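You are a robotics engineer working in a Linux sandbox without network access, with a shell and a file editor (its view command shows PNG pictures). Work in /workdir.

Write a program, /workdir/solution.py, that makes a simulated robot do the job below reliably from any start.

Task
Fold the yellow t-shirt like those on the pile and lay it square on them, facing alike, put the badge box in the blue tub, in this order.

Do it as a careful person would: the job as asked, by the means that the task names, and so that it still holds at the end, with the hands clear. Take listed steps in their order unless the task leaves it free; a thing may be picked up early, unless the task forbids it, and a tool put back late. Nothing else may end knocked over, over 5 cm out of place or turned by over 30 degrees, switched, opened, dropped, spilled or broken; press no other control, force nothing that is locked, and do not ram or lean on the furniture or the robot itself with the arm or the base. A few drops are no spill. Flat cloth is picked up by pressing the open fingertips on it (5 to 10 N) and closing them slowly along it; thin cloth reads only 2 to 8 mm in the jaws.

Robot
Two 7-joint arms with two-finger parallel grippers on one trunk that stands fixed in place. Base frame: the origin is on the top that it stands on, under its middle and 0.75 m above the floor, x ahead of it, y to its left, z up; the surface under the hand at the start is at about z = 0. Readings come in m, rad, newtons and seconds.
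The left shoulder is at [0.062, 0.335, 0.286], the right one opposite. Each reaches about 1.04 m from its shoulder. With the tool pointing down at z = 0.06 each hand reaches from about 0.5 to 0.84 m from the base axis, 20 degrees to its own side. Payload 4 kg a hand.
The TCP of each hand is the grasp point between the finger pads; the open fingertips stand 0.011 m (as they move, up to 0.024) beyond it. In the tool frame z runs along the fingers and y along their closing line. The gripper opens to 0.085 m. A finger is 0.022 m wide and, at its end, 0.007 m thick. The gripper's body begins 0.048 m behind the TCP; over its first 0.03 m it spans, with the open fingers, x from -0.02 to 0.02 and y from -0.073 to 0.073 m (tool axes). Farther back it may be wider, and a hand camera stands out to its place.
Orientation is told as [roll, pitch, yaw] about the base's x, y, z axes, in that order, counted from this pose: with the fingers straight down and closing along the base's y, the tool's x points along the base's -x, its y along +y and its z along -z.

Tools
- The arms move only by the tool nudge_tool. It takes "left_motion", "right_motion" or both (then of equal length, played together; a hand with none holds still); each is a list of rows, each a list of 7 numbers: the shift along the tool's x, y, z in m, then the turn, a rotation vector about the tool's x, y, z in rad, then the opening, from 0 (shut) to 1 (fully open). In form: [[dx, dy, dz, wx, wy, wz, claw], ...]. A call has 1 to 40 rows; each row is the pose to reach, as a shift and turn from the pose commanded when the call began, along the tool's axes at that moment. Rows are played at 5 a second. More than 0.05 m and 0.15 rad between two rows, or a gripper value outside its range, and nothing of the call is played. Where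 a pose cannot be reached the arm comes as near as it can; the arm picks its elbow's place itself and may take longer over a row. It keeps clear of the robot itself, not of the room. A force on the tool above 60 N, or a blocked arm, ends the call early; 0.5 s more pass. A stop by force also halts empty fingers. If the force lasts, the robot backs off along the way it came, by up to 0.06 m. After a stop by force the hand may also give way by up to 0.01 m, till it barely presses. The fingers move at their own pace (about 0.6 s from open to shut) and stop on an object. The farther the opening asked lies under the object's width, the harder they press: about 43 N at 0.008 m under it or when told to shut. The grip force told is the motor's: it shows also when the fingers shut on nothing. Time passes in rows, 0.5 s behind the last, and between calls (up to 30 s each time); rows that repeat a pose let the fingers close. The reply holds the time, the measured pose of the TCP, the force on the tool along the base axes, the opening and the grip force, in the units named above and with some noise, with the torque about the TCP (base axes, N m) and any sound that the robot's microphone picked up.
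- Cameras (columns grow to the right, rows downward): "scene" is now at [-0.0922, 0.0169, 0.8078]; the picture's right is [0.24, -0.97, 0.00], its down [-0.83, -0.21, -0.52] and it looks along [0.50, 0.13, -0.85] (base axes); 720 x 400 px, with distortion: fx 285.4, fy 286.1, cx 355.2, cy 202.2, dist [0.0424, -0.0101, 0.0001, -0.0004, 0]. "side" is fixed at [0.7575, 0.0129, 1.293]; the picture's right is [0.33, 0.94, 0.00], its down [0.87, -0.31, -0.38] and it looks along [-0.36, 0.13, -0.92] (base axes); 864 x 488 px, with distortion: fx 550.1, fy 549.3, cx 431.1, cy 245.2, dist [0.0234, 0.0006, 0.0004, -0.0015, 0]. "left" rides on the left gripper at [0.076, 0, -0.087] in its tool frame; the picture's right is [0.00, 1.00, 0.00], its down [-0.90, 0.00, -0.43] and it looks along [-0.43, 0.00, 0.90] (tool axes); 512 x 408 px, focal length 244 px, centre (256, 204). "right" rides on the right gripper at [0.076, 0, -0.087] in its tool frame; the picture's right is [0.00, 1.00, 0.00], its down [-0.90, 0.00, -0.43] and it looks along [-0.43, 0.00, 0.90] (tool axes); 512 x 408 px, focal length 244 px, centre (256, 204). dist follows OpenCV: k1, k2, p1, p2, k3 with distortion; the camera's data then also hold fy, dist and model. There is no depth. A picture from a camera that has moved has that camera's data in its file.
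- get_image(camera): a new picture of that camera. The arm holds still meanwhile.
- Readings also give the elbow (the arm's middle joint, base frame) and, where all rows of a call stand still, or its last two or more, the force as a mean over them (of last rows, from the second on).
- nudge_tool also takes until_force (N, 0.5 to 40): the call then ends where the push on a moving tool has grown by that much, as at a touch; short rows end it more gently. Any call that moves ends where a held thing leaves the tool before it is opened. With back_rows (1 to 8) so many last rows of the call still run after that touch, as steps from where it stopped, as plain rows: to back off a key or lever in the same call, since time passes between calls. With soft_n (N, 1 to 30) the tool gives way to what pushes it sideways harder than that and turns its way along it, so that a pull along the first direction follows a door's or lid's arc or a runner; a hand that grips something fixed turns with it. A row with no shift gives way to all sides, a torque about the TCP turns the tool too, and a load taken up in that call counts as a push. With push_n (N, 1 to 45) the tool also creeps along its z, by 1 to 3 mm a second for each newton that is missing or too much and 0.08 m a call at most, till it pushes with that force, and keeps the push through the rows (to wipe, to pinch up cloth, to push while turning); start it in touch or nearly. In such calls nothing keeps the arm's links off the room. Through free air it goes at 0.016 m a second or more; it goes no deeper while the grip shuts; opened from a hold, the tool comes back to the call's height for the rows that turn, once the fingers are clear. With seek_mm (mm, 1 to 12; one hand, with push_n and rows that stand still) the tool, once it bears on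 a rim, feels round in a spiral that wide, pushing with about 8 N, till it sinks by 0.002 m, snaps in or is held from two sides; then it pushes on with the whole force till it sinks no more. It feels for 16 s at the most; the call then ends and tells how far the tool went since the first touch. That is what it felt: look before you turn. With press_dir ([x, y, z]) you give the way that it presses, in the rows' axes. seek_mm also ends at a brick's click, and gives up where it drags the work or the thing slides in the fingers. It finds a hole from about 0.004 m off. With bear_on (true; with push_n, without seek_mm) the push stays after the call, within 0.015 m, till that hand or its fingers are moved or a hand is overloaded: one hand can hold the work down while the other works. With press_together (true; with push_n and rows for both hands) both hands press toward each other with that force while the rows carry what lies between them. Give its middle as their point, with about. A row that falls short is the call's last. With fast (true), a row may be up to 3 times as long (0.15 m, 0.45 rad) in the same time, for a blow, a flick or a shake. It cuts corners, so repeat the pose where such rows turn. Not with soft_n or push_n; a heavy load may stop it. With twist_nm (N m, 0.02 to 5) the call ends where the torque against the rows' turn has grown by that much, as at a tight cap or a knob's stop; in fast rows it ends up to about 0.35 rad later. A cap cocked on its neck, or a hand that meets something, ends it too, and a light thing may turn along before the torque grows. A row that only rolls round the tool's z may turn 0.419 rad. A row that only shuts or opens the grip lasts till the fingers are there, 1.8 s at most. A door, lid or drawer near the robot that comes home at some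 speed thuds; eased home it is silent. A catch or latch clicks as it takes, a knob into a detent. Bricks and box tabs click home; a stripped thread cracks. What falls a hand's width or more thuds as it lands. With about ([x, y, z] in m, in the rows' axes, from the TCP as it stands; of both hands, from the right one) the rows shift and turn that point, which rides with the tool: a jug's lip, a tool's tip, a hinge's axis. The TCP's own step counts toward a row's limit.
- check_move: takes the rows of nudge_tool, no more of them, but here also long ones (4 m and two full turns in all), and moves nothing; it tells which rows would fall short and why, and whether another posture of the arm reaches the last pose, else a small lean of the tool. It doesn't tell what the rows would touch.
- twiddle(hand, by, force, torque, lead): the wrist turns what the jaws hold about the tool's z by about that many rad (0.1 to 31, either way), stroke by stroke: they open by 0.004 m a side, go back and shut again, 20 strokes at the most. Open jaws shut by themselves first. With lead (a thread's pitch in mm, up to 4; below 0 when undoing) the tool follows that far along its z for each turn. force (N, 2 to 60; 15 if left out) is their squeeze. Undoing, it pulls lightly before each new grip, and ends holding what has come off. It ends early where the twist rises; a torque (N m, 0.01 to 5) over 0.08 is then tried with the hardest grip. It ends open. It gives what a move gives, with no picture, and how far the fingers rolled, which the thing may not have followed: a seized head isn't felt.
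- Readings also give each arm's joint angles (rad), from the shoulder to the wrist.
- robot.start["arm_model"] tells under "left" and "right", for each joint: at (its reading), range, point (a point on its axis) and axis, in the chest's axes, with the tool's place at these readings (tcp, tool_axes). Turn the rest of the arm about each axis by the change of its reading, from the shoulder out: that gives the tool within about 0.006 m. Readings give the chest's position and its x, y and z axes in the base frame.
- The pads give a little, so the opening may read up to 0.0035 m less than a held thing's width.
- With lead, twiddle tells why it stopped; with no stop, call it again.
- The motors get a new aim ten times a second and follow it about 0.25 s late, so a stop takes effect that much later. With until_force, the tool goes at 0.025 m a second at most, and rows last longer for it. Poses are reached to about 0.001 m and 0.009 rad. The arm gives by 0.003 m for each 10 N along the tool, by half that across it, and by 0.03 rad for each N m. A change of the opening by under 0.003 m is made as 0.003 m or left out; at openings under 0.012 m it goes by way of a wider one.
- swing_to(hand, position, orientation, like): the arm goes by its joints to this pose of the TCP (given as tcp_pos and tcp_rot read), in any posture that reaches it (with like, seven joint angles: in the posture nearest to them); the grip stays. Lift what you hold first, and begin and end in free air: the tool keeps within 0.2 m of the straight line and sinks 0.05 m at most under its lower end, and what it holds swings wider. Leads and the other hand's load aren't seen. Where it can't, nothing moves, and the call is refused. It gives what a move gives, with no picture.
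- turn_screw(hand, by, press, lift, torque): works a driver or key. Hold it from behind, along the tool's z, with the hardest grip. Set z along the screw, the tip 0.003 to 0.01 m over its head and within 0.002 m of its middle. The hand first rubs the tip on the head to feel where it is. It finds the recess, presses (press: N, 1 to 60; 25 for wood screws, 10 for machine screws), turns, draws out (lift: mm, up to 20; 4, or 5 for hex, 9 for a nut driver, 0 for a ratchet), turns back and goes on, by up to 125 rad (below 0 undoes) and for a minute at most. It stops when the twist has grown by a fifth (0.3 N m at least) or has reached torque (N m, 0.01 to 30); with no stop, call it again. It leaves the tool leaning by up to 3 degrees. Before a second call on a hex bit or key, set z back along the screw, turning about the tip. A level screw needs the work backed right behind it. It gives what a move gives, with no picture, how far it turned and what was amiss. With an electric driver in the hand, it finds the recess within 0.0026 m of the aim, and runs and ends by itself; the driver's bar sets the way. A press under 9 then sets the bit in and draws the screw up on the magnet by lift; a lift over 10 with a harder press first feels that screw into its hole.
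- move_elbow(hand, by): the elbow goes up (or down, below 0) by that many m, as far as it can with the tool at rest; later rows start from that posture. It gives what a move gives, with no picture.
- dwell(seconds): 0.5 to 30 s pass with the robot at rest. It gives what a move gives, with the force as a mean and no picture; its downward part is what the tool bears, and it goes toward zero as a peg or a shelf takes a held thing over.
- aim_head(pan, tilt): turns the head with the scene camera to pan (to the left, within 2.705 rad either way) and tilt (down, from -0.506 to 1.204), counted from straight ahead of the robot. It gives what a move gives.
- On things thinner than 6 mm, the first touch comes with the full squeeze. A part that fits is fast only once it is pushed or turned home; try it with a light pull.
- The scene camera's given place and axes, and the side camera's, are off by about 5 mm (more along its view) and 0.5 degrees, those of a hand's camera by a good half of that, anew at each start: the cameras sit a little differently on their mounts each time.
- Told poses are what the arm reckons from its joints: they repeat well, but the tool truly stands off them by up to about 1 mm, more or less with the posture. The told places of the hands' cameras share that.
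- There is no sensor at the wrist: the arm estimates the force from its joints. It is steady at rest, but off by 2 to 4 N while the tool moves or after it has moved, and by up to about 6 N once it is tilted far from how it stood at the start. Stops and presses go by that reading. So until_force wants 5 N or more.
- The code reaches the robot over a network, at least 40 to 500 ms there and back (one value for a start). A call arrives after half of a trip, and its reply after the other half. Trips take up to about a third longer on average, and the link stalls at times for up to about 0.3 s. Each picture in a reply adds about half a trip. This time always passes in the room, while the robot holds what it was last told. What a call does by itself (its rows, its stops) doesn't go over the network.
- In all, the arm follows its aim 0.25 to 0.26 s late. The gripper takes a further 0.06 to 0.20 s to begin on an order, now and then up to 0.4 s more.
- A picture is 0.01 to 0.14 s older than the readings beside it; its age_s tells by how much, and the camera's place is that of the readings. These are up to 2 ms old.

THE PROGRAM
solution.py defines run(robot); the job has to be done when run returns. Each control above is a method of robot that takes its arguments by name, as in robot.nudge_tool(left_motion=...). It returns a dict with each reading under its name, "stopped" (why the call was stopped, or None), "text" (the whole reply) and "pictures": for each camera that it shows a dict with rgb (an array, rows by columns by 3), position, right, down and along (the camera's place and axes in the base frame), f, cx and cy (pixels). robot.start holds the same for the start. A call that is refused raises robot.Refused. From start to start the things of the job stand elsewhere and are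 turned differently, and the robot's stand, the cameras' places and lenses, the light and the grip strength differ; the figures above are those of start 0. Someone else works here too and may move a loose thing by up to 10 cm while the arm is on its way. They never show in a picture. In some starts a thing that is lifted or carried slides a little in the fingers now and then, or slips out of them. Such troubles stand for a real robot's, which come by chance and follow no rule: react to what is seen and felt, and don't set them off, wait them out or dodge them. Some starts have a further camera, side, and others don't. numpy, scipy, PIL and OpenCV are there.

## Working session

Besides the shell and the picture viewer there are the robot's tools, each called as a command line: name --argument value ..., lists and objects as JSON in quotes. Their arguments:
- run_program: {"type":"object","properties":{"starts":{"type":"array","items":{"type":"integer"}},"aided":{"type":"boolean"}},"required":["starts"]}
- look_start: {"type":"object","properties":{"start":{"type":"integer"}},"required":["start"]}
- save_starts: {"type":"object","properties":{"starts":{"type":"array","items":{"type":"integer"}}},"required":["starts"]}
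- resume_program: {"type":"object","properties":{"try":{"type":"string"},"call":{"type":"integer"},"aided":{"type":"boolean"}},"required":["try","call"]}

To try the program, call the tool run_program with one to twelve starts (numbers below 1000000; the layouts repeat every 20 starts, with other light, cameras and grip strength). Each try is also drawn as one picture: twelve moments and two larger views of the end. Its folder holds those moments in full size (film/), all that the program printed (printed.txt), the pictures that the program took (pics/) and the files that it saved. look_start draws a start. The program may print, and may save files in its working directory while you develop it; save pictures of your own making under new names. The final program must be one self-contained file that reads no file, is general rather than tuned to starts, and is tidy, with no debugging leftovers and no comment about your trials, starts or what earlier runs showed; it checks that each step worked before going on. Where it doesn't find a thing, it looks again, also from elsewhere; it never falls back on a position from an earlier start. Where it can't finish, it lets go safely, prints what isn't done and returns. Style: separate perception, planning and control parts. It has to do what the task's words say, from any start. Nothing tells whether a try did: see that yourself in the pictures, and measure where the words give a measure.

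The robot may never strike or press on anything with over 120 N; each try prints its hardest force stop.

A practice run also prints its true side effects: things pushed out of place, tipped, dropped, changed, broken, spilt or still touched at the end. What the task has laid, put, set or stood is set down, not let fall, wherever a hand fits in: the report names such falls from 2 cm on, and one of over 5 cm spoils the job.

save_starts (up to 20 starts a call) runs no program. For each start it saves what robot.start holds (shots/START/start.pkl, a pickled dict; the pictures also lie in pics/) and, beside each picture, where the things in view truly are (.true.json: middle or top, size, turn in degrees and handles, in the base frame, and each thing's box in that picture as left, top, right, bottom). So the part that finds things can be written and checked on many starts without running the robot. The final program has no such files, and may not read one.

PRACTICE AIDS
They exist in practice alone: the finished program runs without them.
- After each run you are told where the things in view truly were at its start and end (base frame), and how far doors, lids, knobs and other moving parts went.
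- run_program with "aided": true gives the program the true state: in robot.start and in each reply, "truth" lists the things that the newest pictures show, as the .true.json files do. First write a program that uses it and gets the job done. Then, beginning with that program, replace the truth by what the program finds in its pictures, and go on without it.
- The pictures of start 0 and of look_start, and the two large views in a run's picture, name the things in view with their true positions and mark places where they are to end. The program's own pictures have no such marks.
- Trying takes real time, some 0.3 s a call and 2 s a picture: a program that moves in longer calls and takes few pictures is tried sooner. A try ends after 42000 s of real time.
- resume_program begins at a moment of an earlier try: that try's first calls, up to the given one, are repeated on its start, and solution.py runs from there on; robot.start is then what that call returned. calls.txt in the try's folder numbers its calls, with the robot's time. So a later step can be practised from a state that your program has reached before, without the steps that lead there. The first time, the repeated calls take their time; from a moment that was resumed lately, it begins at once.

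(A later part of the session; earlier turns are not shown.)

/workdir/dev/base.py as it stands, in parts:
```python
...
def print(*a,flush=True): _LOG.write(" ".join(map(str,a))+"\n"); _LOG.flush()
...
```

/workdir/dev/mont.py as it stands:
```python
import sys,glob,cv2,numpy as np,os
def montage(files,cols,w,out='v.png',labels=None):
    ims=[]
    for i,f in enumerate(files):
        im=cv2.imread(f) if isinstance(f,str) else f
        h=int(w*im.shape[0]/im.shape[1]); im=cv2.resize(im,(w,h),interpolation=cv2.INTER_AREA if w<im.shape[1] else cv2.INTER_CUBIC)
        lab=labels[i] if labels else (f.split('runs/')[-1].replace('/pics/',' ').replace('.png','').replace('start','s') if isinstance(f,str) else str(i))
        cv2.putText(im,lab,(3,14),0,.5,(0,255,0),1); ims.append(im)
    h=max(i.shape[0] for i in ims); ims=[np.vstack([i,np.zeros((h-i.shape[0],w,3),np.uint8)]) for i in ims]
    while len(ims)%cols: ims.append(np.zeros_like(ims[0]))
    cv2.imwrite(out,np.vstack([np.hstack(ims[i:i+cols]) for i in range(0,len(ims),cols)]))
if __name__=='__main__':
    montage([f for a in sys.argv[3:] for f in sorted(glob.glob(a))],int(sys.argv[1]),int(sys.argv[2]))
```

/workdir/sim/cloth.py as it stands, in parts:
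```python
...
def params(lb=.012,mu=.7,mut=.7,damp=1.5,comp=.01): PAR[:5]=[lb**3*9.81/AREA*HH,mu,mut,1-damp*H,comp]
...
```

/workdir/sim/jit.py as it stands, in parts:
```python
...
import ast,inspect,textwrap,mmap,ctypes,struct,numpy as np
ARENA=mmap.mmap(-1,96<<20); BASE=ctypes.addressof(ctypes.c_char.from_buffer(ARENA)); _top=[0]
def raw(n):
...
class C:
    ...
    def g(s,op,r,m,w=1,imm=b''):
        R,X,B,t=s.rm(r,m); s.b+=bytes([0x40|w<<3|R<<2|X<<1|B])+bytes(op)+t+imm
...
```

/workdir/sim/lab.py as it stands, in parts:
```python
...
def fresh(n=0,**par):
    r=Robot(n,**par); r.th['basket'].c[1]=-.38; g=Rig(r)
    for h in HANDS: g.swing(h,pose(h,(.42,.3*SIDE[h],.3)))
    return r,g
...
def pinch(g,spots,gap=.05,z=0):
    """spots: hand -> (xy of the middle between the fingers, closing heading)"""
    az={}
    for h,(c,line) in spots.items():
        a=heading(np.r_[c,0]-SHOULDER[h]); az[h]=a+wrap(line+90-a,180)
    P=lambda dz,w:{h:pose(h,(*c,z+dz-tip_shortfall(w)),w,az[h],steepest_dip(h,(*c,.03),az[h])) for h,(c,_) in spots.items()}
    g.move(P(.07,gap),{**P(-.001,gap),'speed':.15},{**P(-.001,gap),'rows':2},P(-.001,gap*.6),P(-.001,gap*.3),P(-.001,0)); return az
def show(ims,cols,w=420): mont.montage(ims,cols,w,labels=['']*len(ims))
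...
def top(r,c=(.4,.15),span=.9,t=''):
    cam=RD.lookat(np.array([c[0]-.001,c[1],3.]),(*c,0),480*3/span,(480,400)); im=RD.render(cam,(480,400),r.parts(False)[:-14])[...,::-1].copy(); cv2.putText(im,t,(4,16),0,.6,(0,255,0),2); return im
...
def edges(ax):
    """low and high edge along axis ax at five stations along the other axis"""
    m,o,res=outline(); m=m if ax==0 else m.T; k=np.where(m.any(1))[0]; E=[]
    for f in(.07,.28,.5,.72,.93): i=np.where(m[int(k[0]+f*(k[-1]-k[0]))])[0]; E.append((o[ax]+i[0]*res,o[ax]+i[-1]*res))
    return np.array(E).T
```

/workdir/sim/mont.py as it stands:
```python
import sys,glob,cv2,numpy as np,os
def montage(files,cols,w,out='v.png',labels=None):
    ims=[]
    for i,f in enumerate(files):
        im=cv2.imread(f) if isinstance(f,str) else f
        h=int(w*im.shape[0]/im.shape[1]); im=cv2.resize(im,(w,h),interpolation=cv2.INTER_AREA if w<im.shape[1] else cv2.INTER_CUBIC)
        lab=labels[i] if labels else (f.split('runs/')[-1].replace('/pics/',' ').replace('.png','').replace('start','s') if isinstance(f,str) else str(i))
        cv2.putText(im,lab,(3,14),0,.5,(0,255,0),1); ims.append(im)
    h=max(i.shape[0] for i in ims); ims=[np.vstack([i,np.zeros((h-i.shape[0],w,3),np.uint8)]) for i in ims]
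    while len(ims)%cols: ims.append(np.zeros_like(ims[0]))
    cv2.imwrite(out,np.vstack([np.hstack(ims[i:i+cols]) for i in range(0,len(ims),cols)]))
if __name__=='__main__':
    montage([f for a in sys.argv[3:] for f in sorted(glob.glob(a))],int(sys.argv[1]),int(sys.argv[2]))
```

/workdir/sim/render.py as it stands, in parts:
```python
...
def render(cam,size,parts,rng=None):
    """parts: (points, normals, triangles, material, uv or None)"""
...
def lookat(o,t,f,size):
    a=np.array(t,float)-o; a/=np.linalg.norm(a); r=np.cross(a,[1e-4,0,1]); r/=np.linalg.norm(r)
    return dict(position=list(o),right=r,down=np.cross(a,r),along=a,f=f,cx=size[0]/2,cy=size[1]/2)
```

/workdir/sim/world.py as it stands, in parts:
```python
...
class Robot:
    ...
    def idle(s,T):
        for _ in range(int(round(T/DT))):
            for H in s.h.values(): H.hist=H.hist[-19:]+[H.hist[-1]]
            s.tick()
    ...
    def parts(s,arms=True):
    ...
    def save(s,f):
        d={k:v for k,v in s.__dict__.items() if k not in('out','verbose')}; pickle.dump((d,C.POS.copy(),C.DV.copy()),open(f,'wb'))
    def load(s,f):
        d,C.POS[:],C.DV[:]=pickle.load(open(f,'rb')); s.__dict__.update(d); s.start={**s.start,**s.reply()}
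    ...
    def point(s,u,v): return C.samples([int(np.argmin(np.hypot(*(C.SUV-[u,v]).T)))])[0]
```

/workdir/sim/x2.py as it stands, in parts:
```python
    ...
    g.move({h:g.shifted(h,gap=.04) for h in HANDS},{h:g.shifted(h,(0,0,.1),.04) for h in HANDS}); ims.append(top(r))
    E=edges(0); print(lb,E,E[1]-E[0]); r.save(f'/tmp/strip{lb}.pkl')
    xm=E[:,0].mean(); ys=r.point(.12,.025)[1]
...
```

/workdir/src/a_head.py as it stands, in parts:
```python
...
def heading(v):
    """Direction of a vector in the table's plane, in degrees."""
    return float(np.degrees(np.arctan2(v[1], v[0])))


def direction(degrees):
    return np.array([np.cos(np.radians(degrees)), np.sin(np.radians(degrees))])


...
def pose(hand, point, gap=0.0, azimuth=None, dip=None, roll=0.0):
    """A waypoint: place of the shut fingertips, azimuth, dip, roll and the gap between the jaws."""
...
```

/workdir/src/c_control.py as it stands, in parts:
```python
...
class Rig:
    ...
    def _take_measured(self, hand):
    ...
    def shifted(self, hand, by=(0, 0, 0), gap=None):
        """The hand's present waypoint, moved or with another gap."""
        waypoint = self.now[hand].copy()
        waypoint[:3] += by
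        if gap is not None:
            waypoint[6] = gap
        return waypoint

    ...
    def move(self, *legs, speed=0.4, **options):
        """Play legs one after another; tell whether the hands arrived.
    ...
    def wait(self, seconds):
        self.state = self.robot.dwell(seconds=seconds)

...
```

View /workdir/sim/v.png

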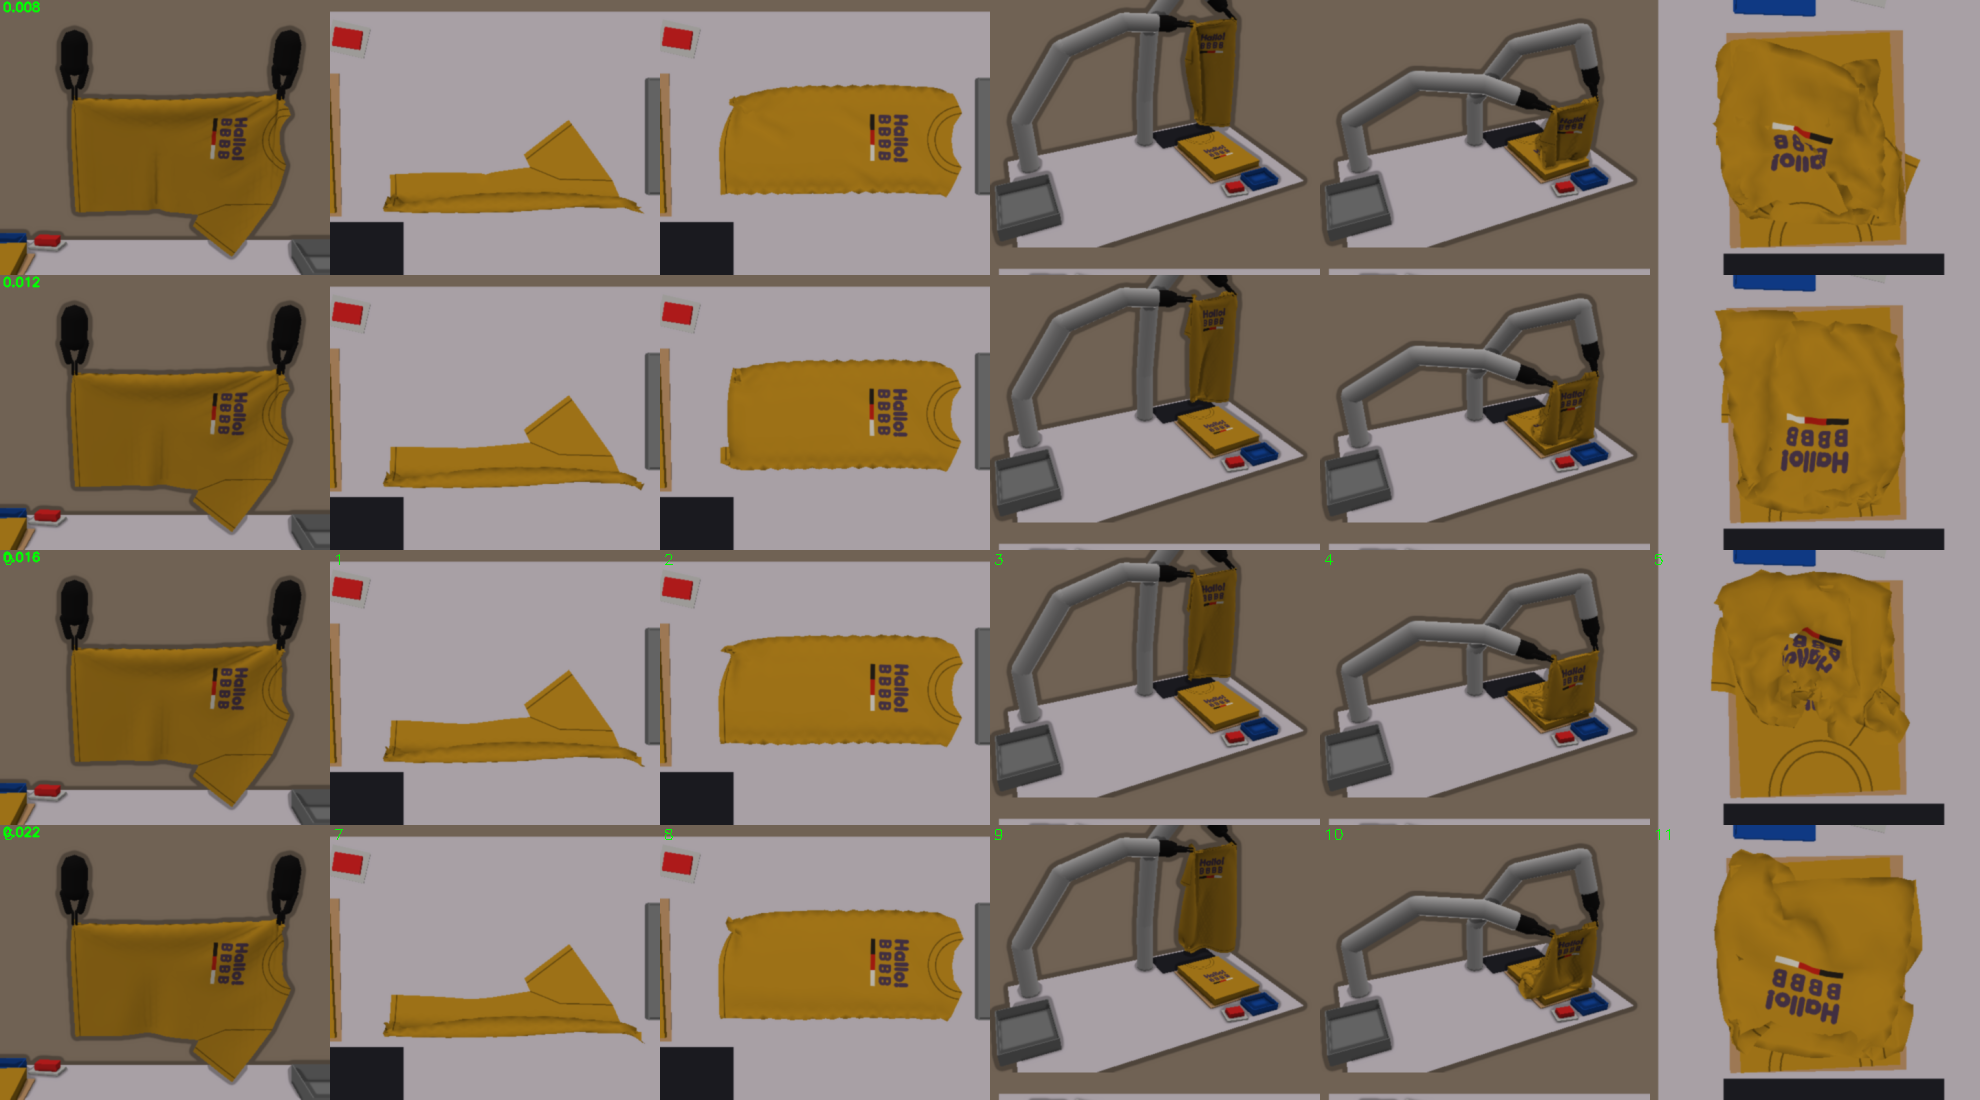

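```bash
cd /workdir/sim; cat >> lab.py <<'E'
def look(r,o,c,span=.6,t=''):
    o=np.array(c)+np.array(o,float); cam=RD.lookat(o,c,480*np.linalg.norm(o-c)/span,(480,400)); im=RD.render(cam,(480,400),r.parts(False))[...,::-1].copy(); cv2.putText(im,t,(4,16),0,.6,(0,255,0),2); return im
def resume(f,**par):
    r=Robot(0,**par); r.load(f); C.params(**{**r.par,**par}); g=Rig.__new__(Rig); g.robot=r; g.state=r.start; g.now={}
    for h in HANDS:
        g.now[h]=np.array([0,0,0,0,80,0,g.gap(h)],float); z=r.h[h].R; g.now[h][3]=heading(z[:,0]+z[:,2]); g._take_measured(h)
    return r,g
def par(fn,args,cols,w=330):
    import multiprocessing as mp
    pipes=[]
    for k in range(2):
        if os.fork()==0:
            try: pickle.dump([fn(*a) for a in args[k::2]],open(f'/tmp/par{k}.pkl','wb'))
            except BaseException: import traceback; traceback.print_exc()
            sys.stdout.flush(); os._exit(0)
    os.wait(); os.wait(); R=[pickle.load(open(f'/tmp/par{k}.pkl','rb')) for k in range(2)]
    show([im for i in range(len(args)) for im in R[i%2][i//2]],cols,w)
E
sed -i 's/^ARENA=mmap.mmap(-1,96<<20)/ARENA=mmap.mmap(-1,96<<20,flags=mmap.MAP_PRIVATE|mmap.MAP_ANONYMOUS)/' jit.py
cat > x3.py <<'E'
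from lab import *
def go(lb):
    ims=[]; r,g=resume(f'/tmp/strip{lb}.pkl'); E=edges(0); xn,xf=E[:,2]; ys=r.point(0,.362)[1]
    g.move({'left':pose('left',(xf,ys+.2,.12),.05),'right':pose('right',(xn,ys-.1,.12),.05)})
    az=pinch(g,{'right':((xn+.016,ys),90),'left':((xf-.016,ys),90)}); half=(xf-xn)/2-.016
    def T(c,z,th): 
        d=direction(th)*half; return {'left':pose('left',(*(c+d),z)),'right':pose('right',(*(c-d),z))}
    c=np.array([(xn+xf)/2,ys]); r.th['board'].c[1]-=.22; r.th['pile'].c[1]-=.22; r.th['tray'].c[0]=r.th['box'].c[0]=.7
    # collar on the right: after a quarter turn to the left the collar half would face +x, so turn the pile instead for this trial
    g.move({**T(c,.42,0),'ease':True},speed=.25); g.wait(1); ims+=[look(r,(0,-2,.2),(*c,.22),t=f'{lb}'),look(r,(2,0,.2),(*c,.22))]
    g.move({**T(c-[0,.33],.385,0),'ease':True},speed=.15); g.wait(.5)
    g.move(T(c-[0,.1],.14,0),speed=.2); ims.append(look(r,(2,0,.3),(c[0],c[1]-.15,.15)))
    g.move(T(c+[0,.03],.02,0),T(c+[0,.04],.012,0),speed=.15)
    g.move({h:g.shifted(h,gap=.04) for h in HANDS},{h:g.shifted(h,(0,0,.1),.04) for h in HANDS}); ims.append(top(r,(c[0],c[1]-.15),.6)); print(lb,np.ptp(edges(0),axis=0),np.ptp(edges(1),axis=0),C.POS[:,2].max())
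    return ims
par(go,[(.008,),(.012,),(.016,),(.022,)],4,440)
E
time python3 x3.py
```

```text
0.012 [0.236 0.34  0.34  0.324 0.294] [0.288 0.344 0.322 0.334 0.184] 0.0383784
0.022 [0.244 0.43  0.372 0.334 0.306] [0.114 0.334 0.334 0.338 0.114] 0.040699847
0.008 [0.222 0.292 0.32  0.302 0.26 ] [0.176 0.318 0.302 0.324 0.304] 0.129516
0.016 [0.24  0.384 0.342 0.338 0.302] [0.256 0.34  0.324 0.338 0.122] 0.04289459
real	0m13.755s
user	0m25.723s
sys	0m0.284s
```

View /workdir/sim/v.png

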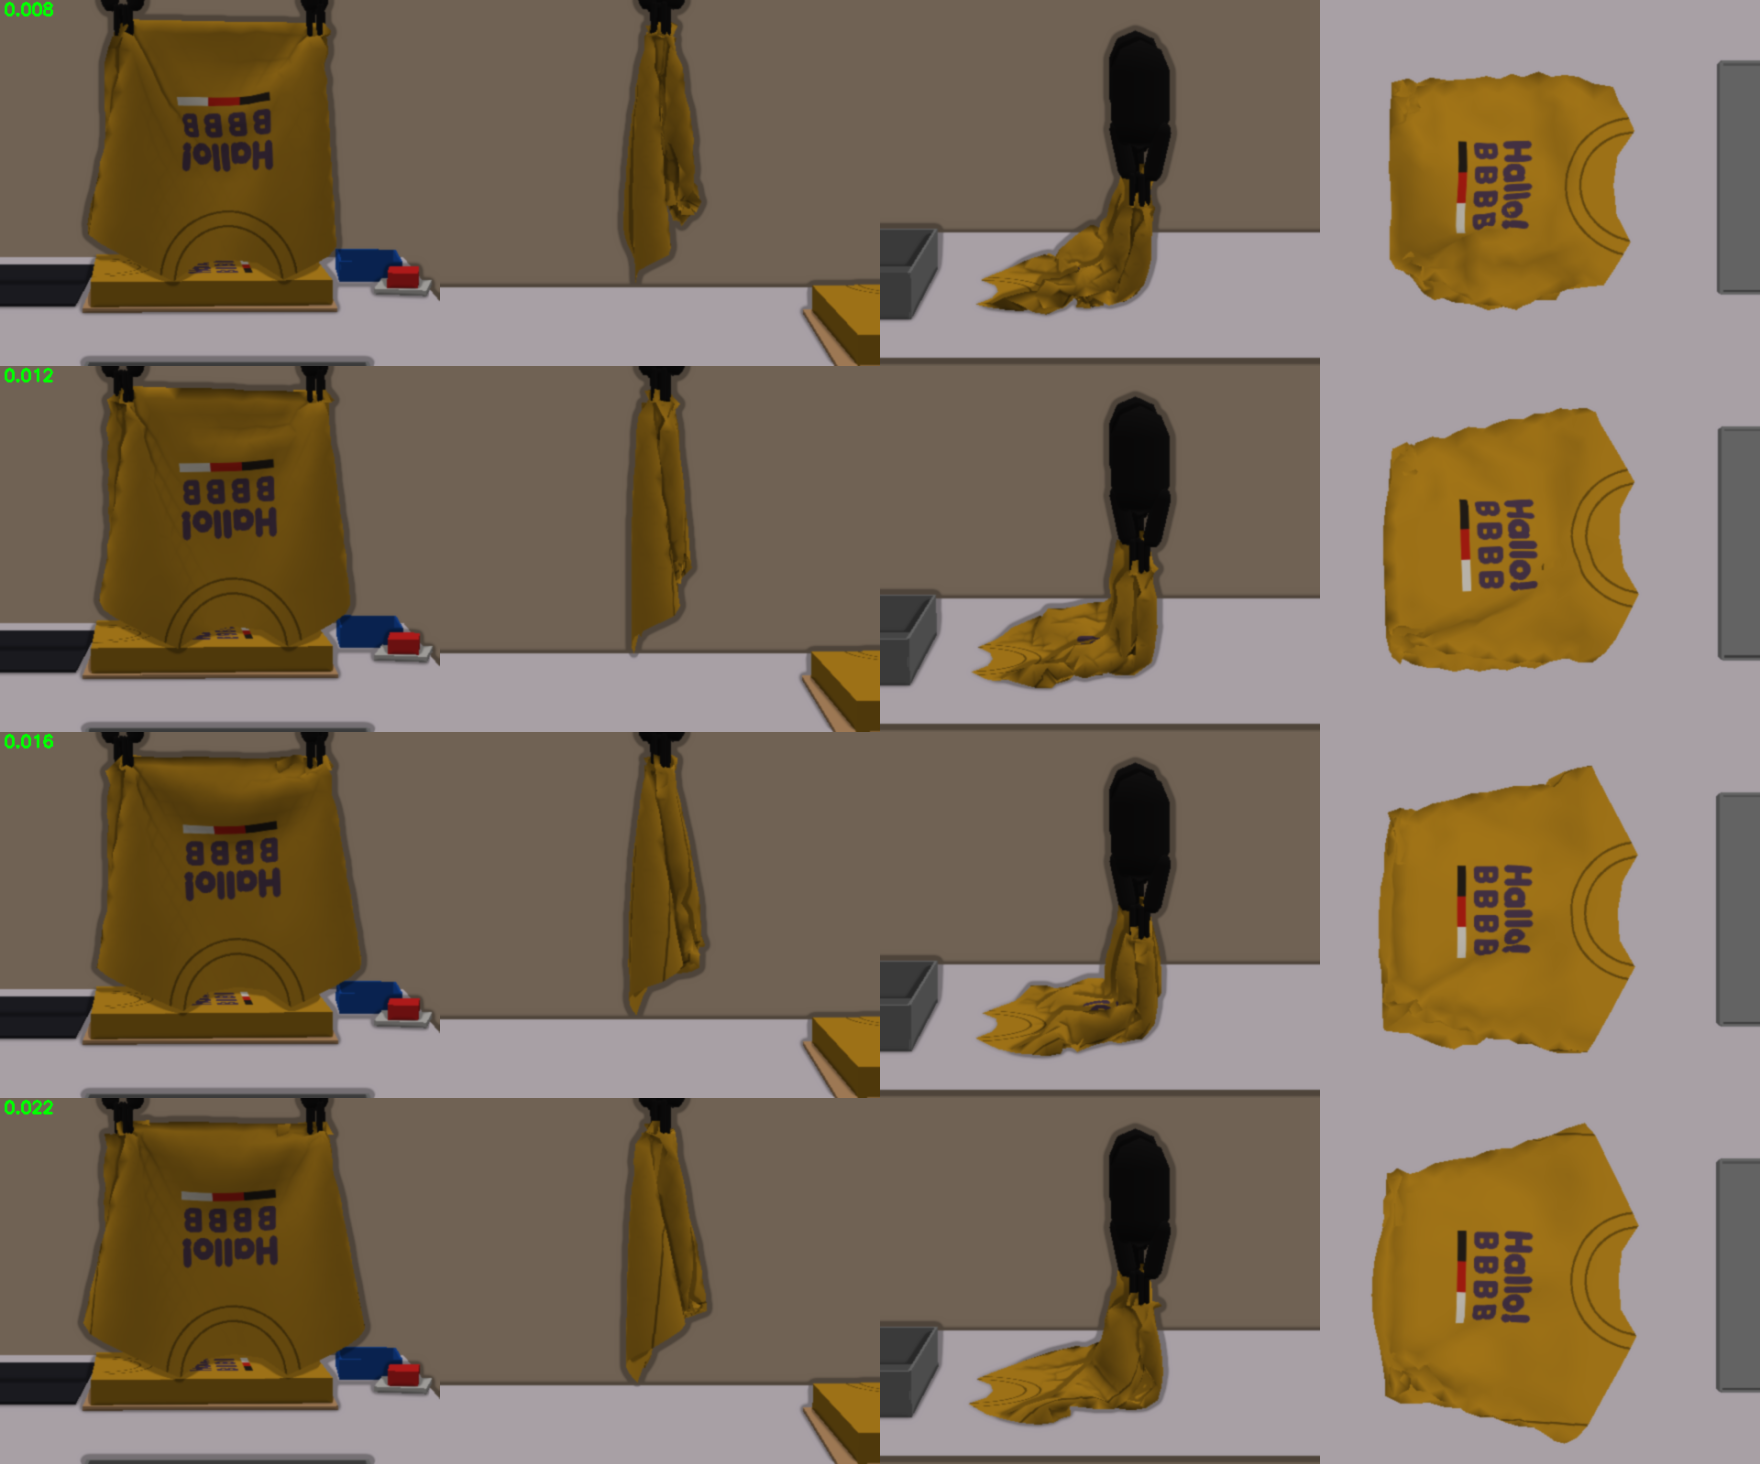

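```bash
cd /workdir/sim; cat > x4.py <<'E'
from lab import *
def vtop(u): return np.interp(u,[.074,.201,.367],[0,.055,.174])
def go(lb,su,up):
    ims=[]; r,g=fresh(0,lb=lb); r.th['basket'].c[:2]=.4,-.8; r.idle(.1)
    # flat, collar away from the robot
    s=1 if up else -1; C.POS[:,0]=.70-C.UV[:,1]; C.POS[:,1]=.05-s*C.UV[:,0]; C.POS[:,2]=.001; C.POS[:,0]=np.maximum(C.POS[:,0],.24-C.POS[:,0]); C.POS[C.UV[:,1]>.58,2]=.005; C.DV[:]=0; r.quiet=0
    v=vtop(su)+.012
    pinch(g,{h:((.70-v,.05+SIDE[h]*su),0) for h in HANDS},gap=.04)
    W=lambda x,z,az=None:{h:pose(h,(x,.05+SIDE[h]*(su+.002),z),azimuth=az and -az*SIDE[h]) for h in HANDS}
    d=1 if up else -1; xf=.24 if up else .6; w=.375-v-.035
    g.move(W(.55,.2),{**W(.45,.66),'ease':True}); g.move({**W(xf+d*.3,.675-v-.01),'ease':True},speed=.2); g.wait(1); ims.append(look(r,(-2,0,.4),(.5,.05,.4),.95,t=f'{lb} {su} {up}'))
    g.move(W(xf-d*.01,w),speed=.2)
    g.move(W(xf+d*.17,w-.15),W(xf+d*(w+.01),.02),W(xf+d*(w+.02),.008),speed=.2)
    g.move({h:g.shifted(h,gap=.04) for h in HANDS},{h:g.shifted(h,(0,0,.1),.04) for h in HANDS}); ims.append(top(r,(.42,.05),.8))
    print(lb,su,up,'hem',[round(float(d*(r.point(u,.675)-r.point(u,.1))[0]),3) for u in(-.143,0,.143)]); r.save(f'/tmp/half{lb}_{su}_{up}.pkl')
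    return ims
par(go,[(lb,su,up) for lb in(.01,.018) for su in(.15,.2,.24) for up in(1,0)],6,330)
E
time python3 x4.py
```

```text
0.01 0.15 1 hem [-0.004, -0.009, 0.017]
0.01 0.2 1 hem [0.009, -0.01, 0.01]
0.01 0.24 1 hem [0.046, 0.044, 0.043]
0.018 0.15 1 hem [0.029, -0.006, -0.011]
0.018 0.2 1 hem [0.009, -0.02, 0.011]
0.018 0.24 1 hem [0.042, 0.027, 0.025]
0.01 0.15 0 hem [0.019, 0.02, -0.027]
0.01 0.2 0 hem [0.005, 0.01, 0.002]
0.01 0.24 0 hem [0.019, 0.023, 0.008]
0.018 0.15 0 hem [-0.026, 0.028, -0.019]
0.018 0.2 0 hem [0.002, 0.01, -0.003]
0.018 0.24 0 hem [0.027, 0.058, 0.03]
real	0m31.284s
user	0m58.233s
sys	0m0.394s
```

View /workdir/sim/v.png

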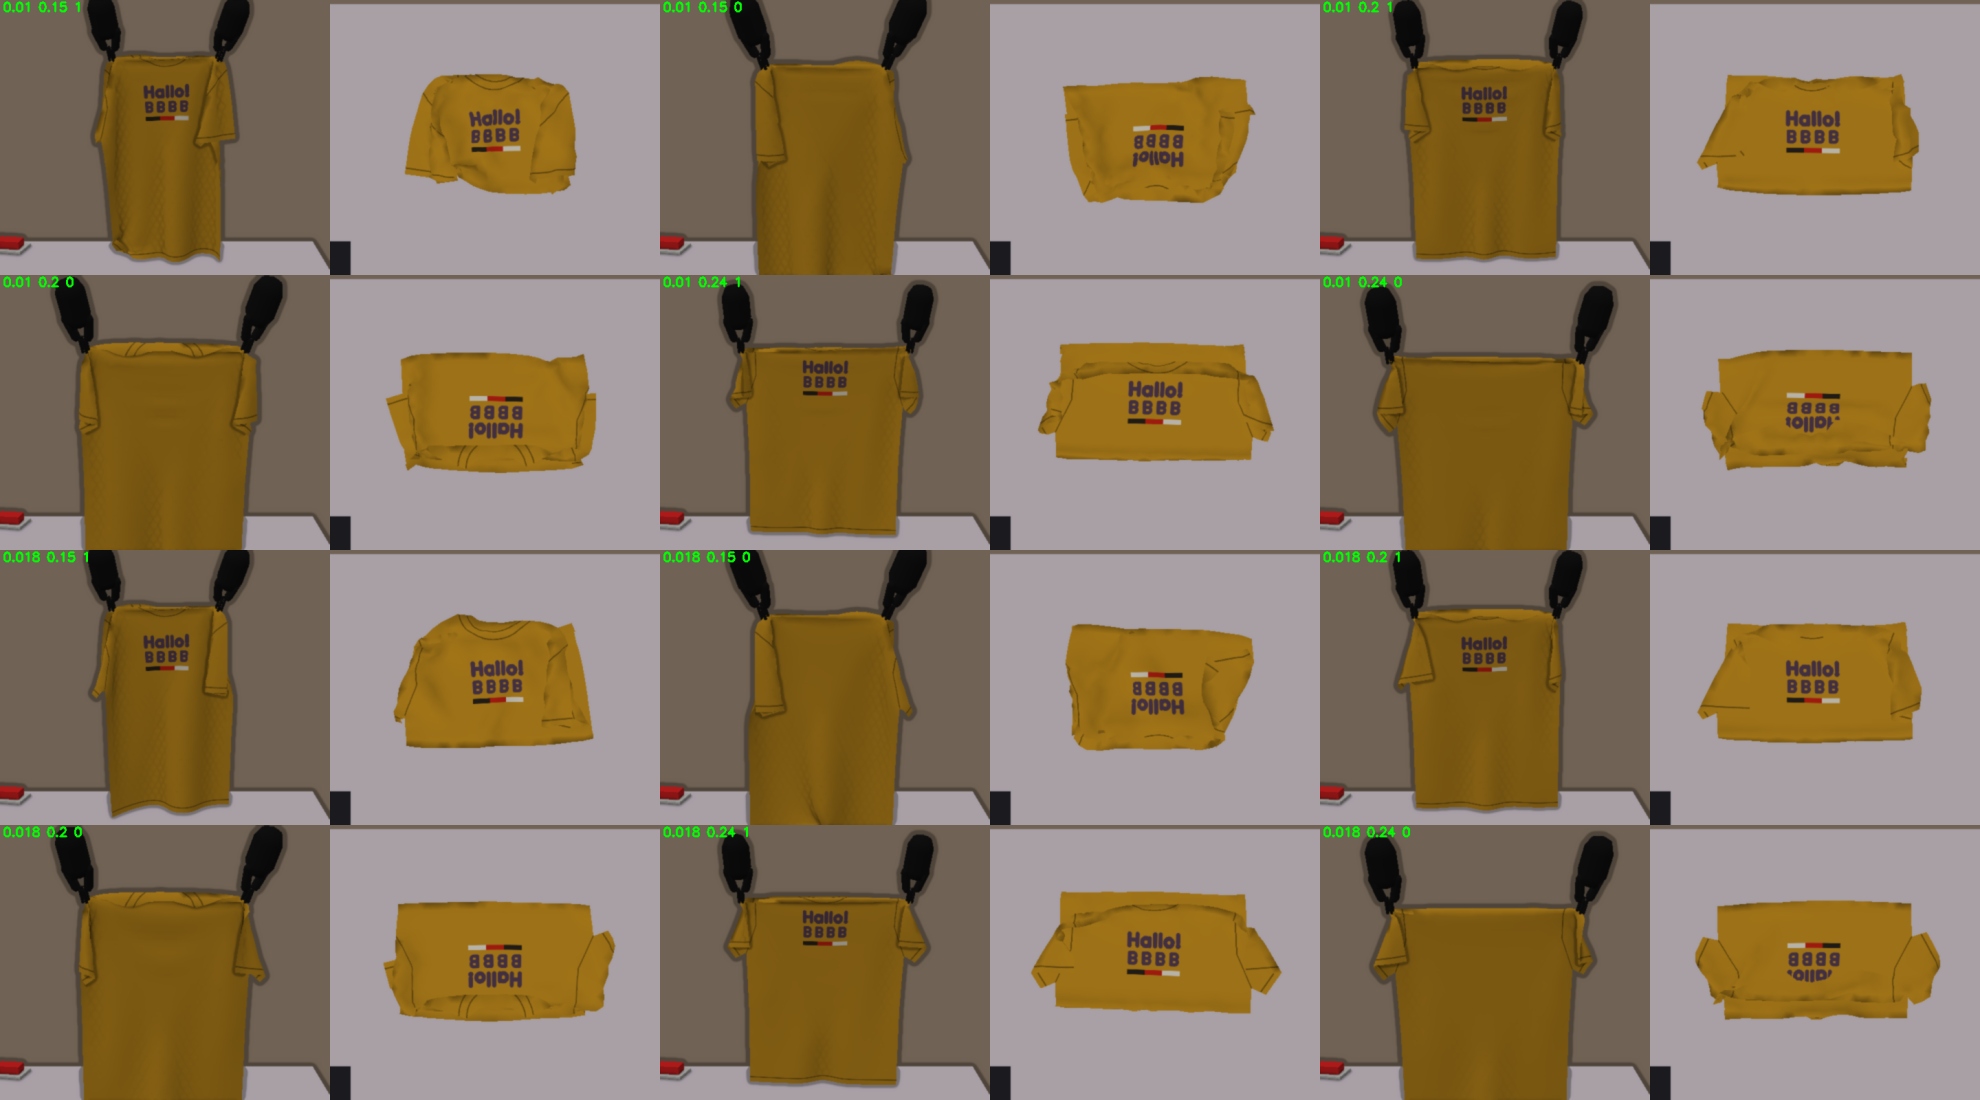

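```bash
cd /workdir; ls -la . src sim dev runs; wc -l src/* sim/*.py
```

```text
.:
total 52
drwxr-xr-x 10 agent agent 4096 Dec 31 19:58 .
drwxr-xr-x 22 root  root  4096 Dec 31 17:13 ..
drwxr-xr-x  2 agent agent 4096 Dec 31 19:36 __pycache__
drwxr-xr-x  2 agent agent 4096 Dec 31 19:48 dev
drwxr-xr-x  2 agent agent 4096 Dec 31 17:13 pics
drwxr-xr-x 20 agent agent 4096 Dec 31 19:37 runs
drwxr-xr-x 22 agent agent 4096 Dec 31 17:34 shots
drwxr-xr-x  4 agent agent 4096 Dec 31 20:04 sim
-rw-r--r--  1 agent agent 8458 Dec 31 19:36 solution.py
drwxr-xr-x  2 agent agent 4096 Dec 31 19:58 src
drwxr-xr-x  3 agent agent 4096 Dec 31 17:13 start0

dev:
total 21300
drwxr-xr-x  2 agent agent    4096 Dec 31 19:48 .
drwxr-xr-x 10 agent agent    4096 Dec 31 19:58 ..
-rw-r--r--  1 agent agent    5792 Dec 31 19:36 base.py
-rw-r--r--  1 agent agent     976 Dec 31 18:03 c1.py
-rw-r--r--  1 agent agent    5614 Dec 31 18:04 e2.py
-rw-r--r--  1 agent agent    2646 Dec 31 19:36 e3.py
-rw-r--r--  1 agent agent    1282 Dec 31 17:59 geo.py
-rw-r--r--  1 agent agent    2601 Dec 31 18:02 kin.py
-rw-r--r--  1 agent agent    1057 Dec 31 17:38 m1.py
-rw-r--r--  1 agent agent 2624896 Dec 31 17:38 m_left0.png
-rw-r--r--  1 agent agent 2713358 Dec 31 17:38 m_left1.png
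-rw-r--r--  1 agent agent 3234752 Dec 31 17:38 m_scene0.png
-rw-r--r--  1 agent agent 3293125 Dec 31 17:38 m_scene1.png
-rw-r--r--  1 agent agent 3340971 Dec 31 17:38 m_side0.png
-rw-r--r--  1 agent agent 3476738 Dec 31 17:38 m_side1.png
-rwxr-xr-x  1 agent agent     210 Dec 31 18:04 mk.sh
-rw-r--r--  1 agent agent    2030 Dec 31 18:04 mock.py
-rw-r--r--  1 agent agent     925 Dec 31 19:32 mont.py
-rw-r--r--  1 agent agent     495 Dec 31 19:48 t1.py
-rw-r--r--  1 agent agent 2199844 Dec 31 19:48 v.png
-rw-r--r--  1 agent agent  844516 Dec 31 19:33 v2.png
-rw-r--r--  1 agent agent     656 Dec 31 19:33 v2.py
-rw-r--r--  1 agent agent    1263 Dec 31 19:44 v3.py

runs:
total 80
drwxr-xr-x 20 agent agent 4096 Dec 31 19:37 .
drwxr-xr-x 10 agent agent 4096 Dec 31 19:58 ..
drwxr-xr-x  3 agent agent 4096 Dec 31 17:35 002_start1
drwxr-xr-x  4 agent agent 4096 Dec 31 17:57 003_start0
drwxr-xr-x  4 agent agent 4096 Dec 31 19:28 004_start0
drwxr-xr-x  4 agent agent 4096 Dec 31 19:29 004_start1
drwxr-xr-x  4 agent agent 4096 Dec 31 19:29 004_start10
drwxr-xr-x  4 agent agent 4096 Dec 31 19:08 004_start11
drwxr-xr-x  4 agent agent 4096 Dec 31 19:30 004_start2
drwxr-xr-x  4 agent agent 4096 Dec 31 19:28 004_start3
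drwxr-xr-x  4 agent agent 4096 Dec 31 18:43 004_start4
drwxr-xr-x  4 agent agent 4096 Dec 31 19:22 004_start5
drwxr-xr-x  4 agent agent 4096 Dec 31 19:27 004_start6
drwxr-xr-x  4 agent agent 4096 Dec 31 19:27 004_start7
drwxr-xr-x  4 agent agent 4096 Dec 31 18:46 004_start8
drwxr-xr-x  4 agent agent 4096 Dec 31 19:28 004_start9
drwxr-xr-x  4 agent agent 4096 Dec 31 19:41 005_start0
drwxr-xr-x  4 agent agent 4096 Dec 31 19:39 005_start1
drwxr-xr-x  4 agent agent 4096 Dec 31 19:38 005_start2
drwxr-xr-x  4 agent agent 4096 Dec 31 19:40 005_start3

sim:
total 1872
drwxr-xr-x  4 agent agent   4096 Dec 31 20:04 .
drwxr-xr-x 10 agent agent   4096 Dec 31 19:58 ..
-rw-r--r--  1 agent agent    730 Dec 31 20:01 a.txt
-rw-r--r--  1 agent agent    730 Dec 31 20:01 b.txt
-rw-r--r--  1 agent agent   9651 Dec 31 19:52 cloth.py
drwxr-xr-x  2 agent agent   4096 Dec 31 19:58 heaps
-rw-r--r--  1 agent agent   9290 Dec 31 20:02 jit.py
-rw-r--r--  1 agent agent   2601 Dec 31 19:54 kin.py
-rw-r--r--  1 agent agent   3307 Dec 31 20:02 lab.py
-rw-r--r--  1 agent agent    925 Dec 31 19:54 mont.py
drwxr-xr-x  2 agent agent   4096 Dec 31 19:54 o
-rw-r--r--  1 agent agent   4933 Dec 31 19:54 render.py
-rw-r--r--  1 agent agent   1207 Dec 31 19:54 t0.py
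-rw-r--r--  1 agent agent 817818 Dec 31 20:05 v.png
-rw-r--r--  1 agent agent 488663 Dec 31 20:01 v1.png
-rw-r--r--  1 agent agent 486771 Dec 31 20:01 v2.png
-rw-r--r--  1 agent agent  18554 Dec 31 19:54 world.py
-rw-r--r--  1 agent agent    224 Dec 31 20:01 x0.py
-rw-r--r--  1 agent agent    949 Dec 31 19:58 x1.py
-rw-r--r--  1 agent agent   1789 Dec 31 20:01 x2.py
-rw-r--r--  1 agent agent   1810 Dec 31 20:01 x2b.py
-rw-r--r--  1 agent agent   1308 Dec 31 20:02 x3.py
-rw-r--r--  1 agent agent   1329 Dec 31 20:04 x4.py

src:
total 20
drwxr-xr-x  2 agent agent 4096 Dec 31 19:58 .
drwxr-xr-x 10 agent agent 4096 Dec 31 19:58 ..
-rw-r--r--  1 agent agent 3346 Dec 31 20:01 a_head.py
-rw-r--r--  1 agent agent 5620 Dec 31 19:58 c_control.py
   85 src/a_head.py
  124 src/c_control.py
  182 sim/cloth.py
  155 sim/jit.py
   43 sim/kin.py
   53 sim/lab.py
   13 sim/mont.py
   79 sim/render.py
   13 sim/t0.py
  250 sim/world.py
    3 sim/x0.py
   16 sim/x1.py
   25 sim/x2.py
   25 sim/x2b.py
   16 sim/x3.py
   17 sim/x4.py
 1099 total
```

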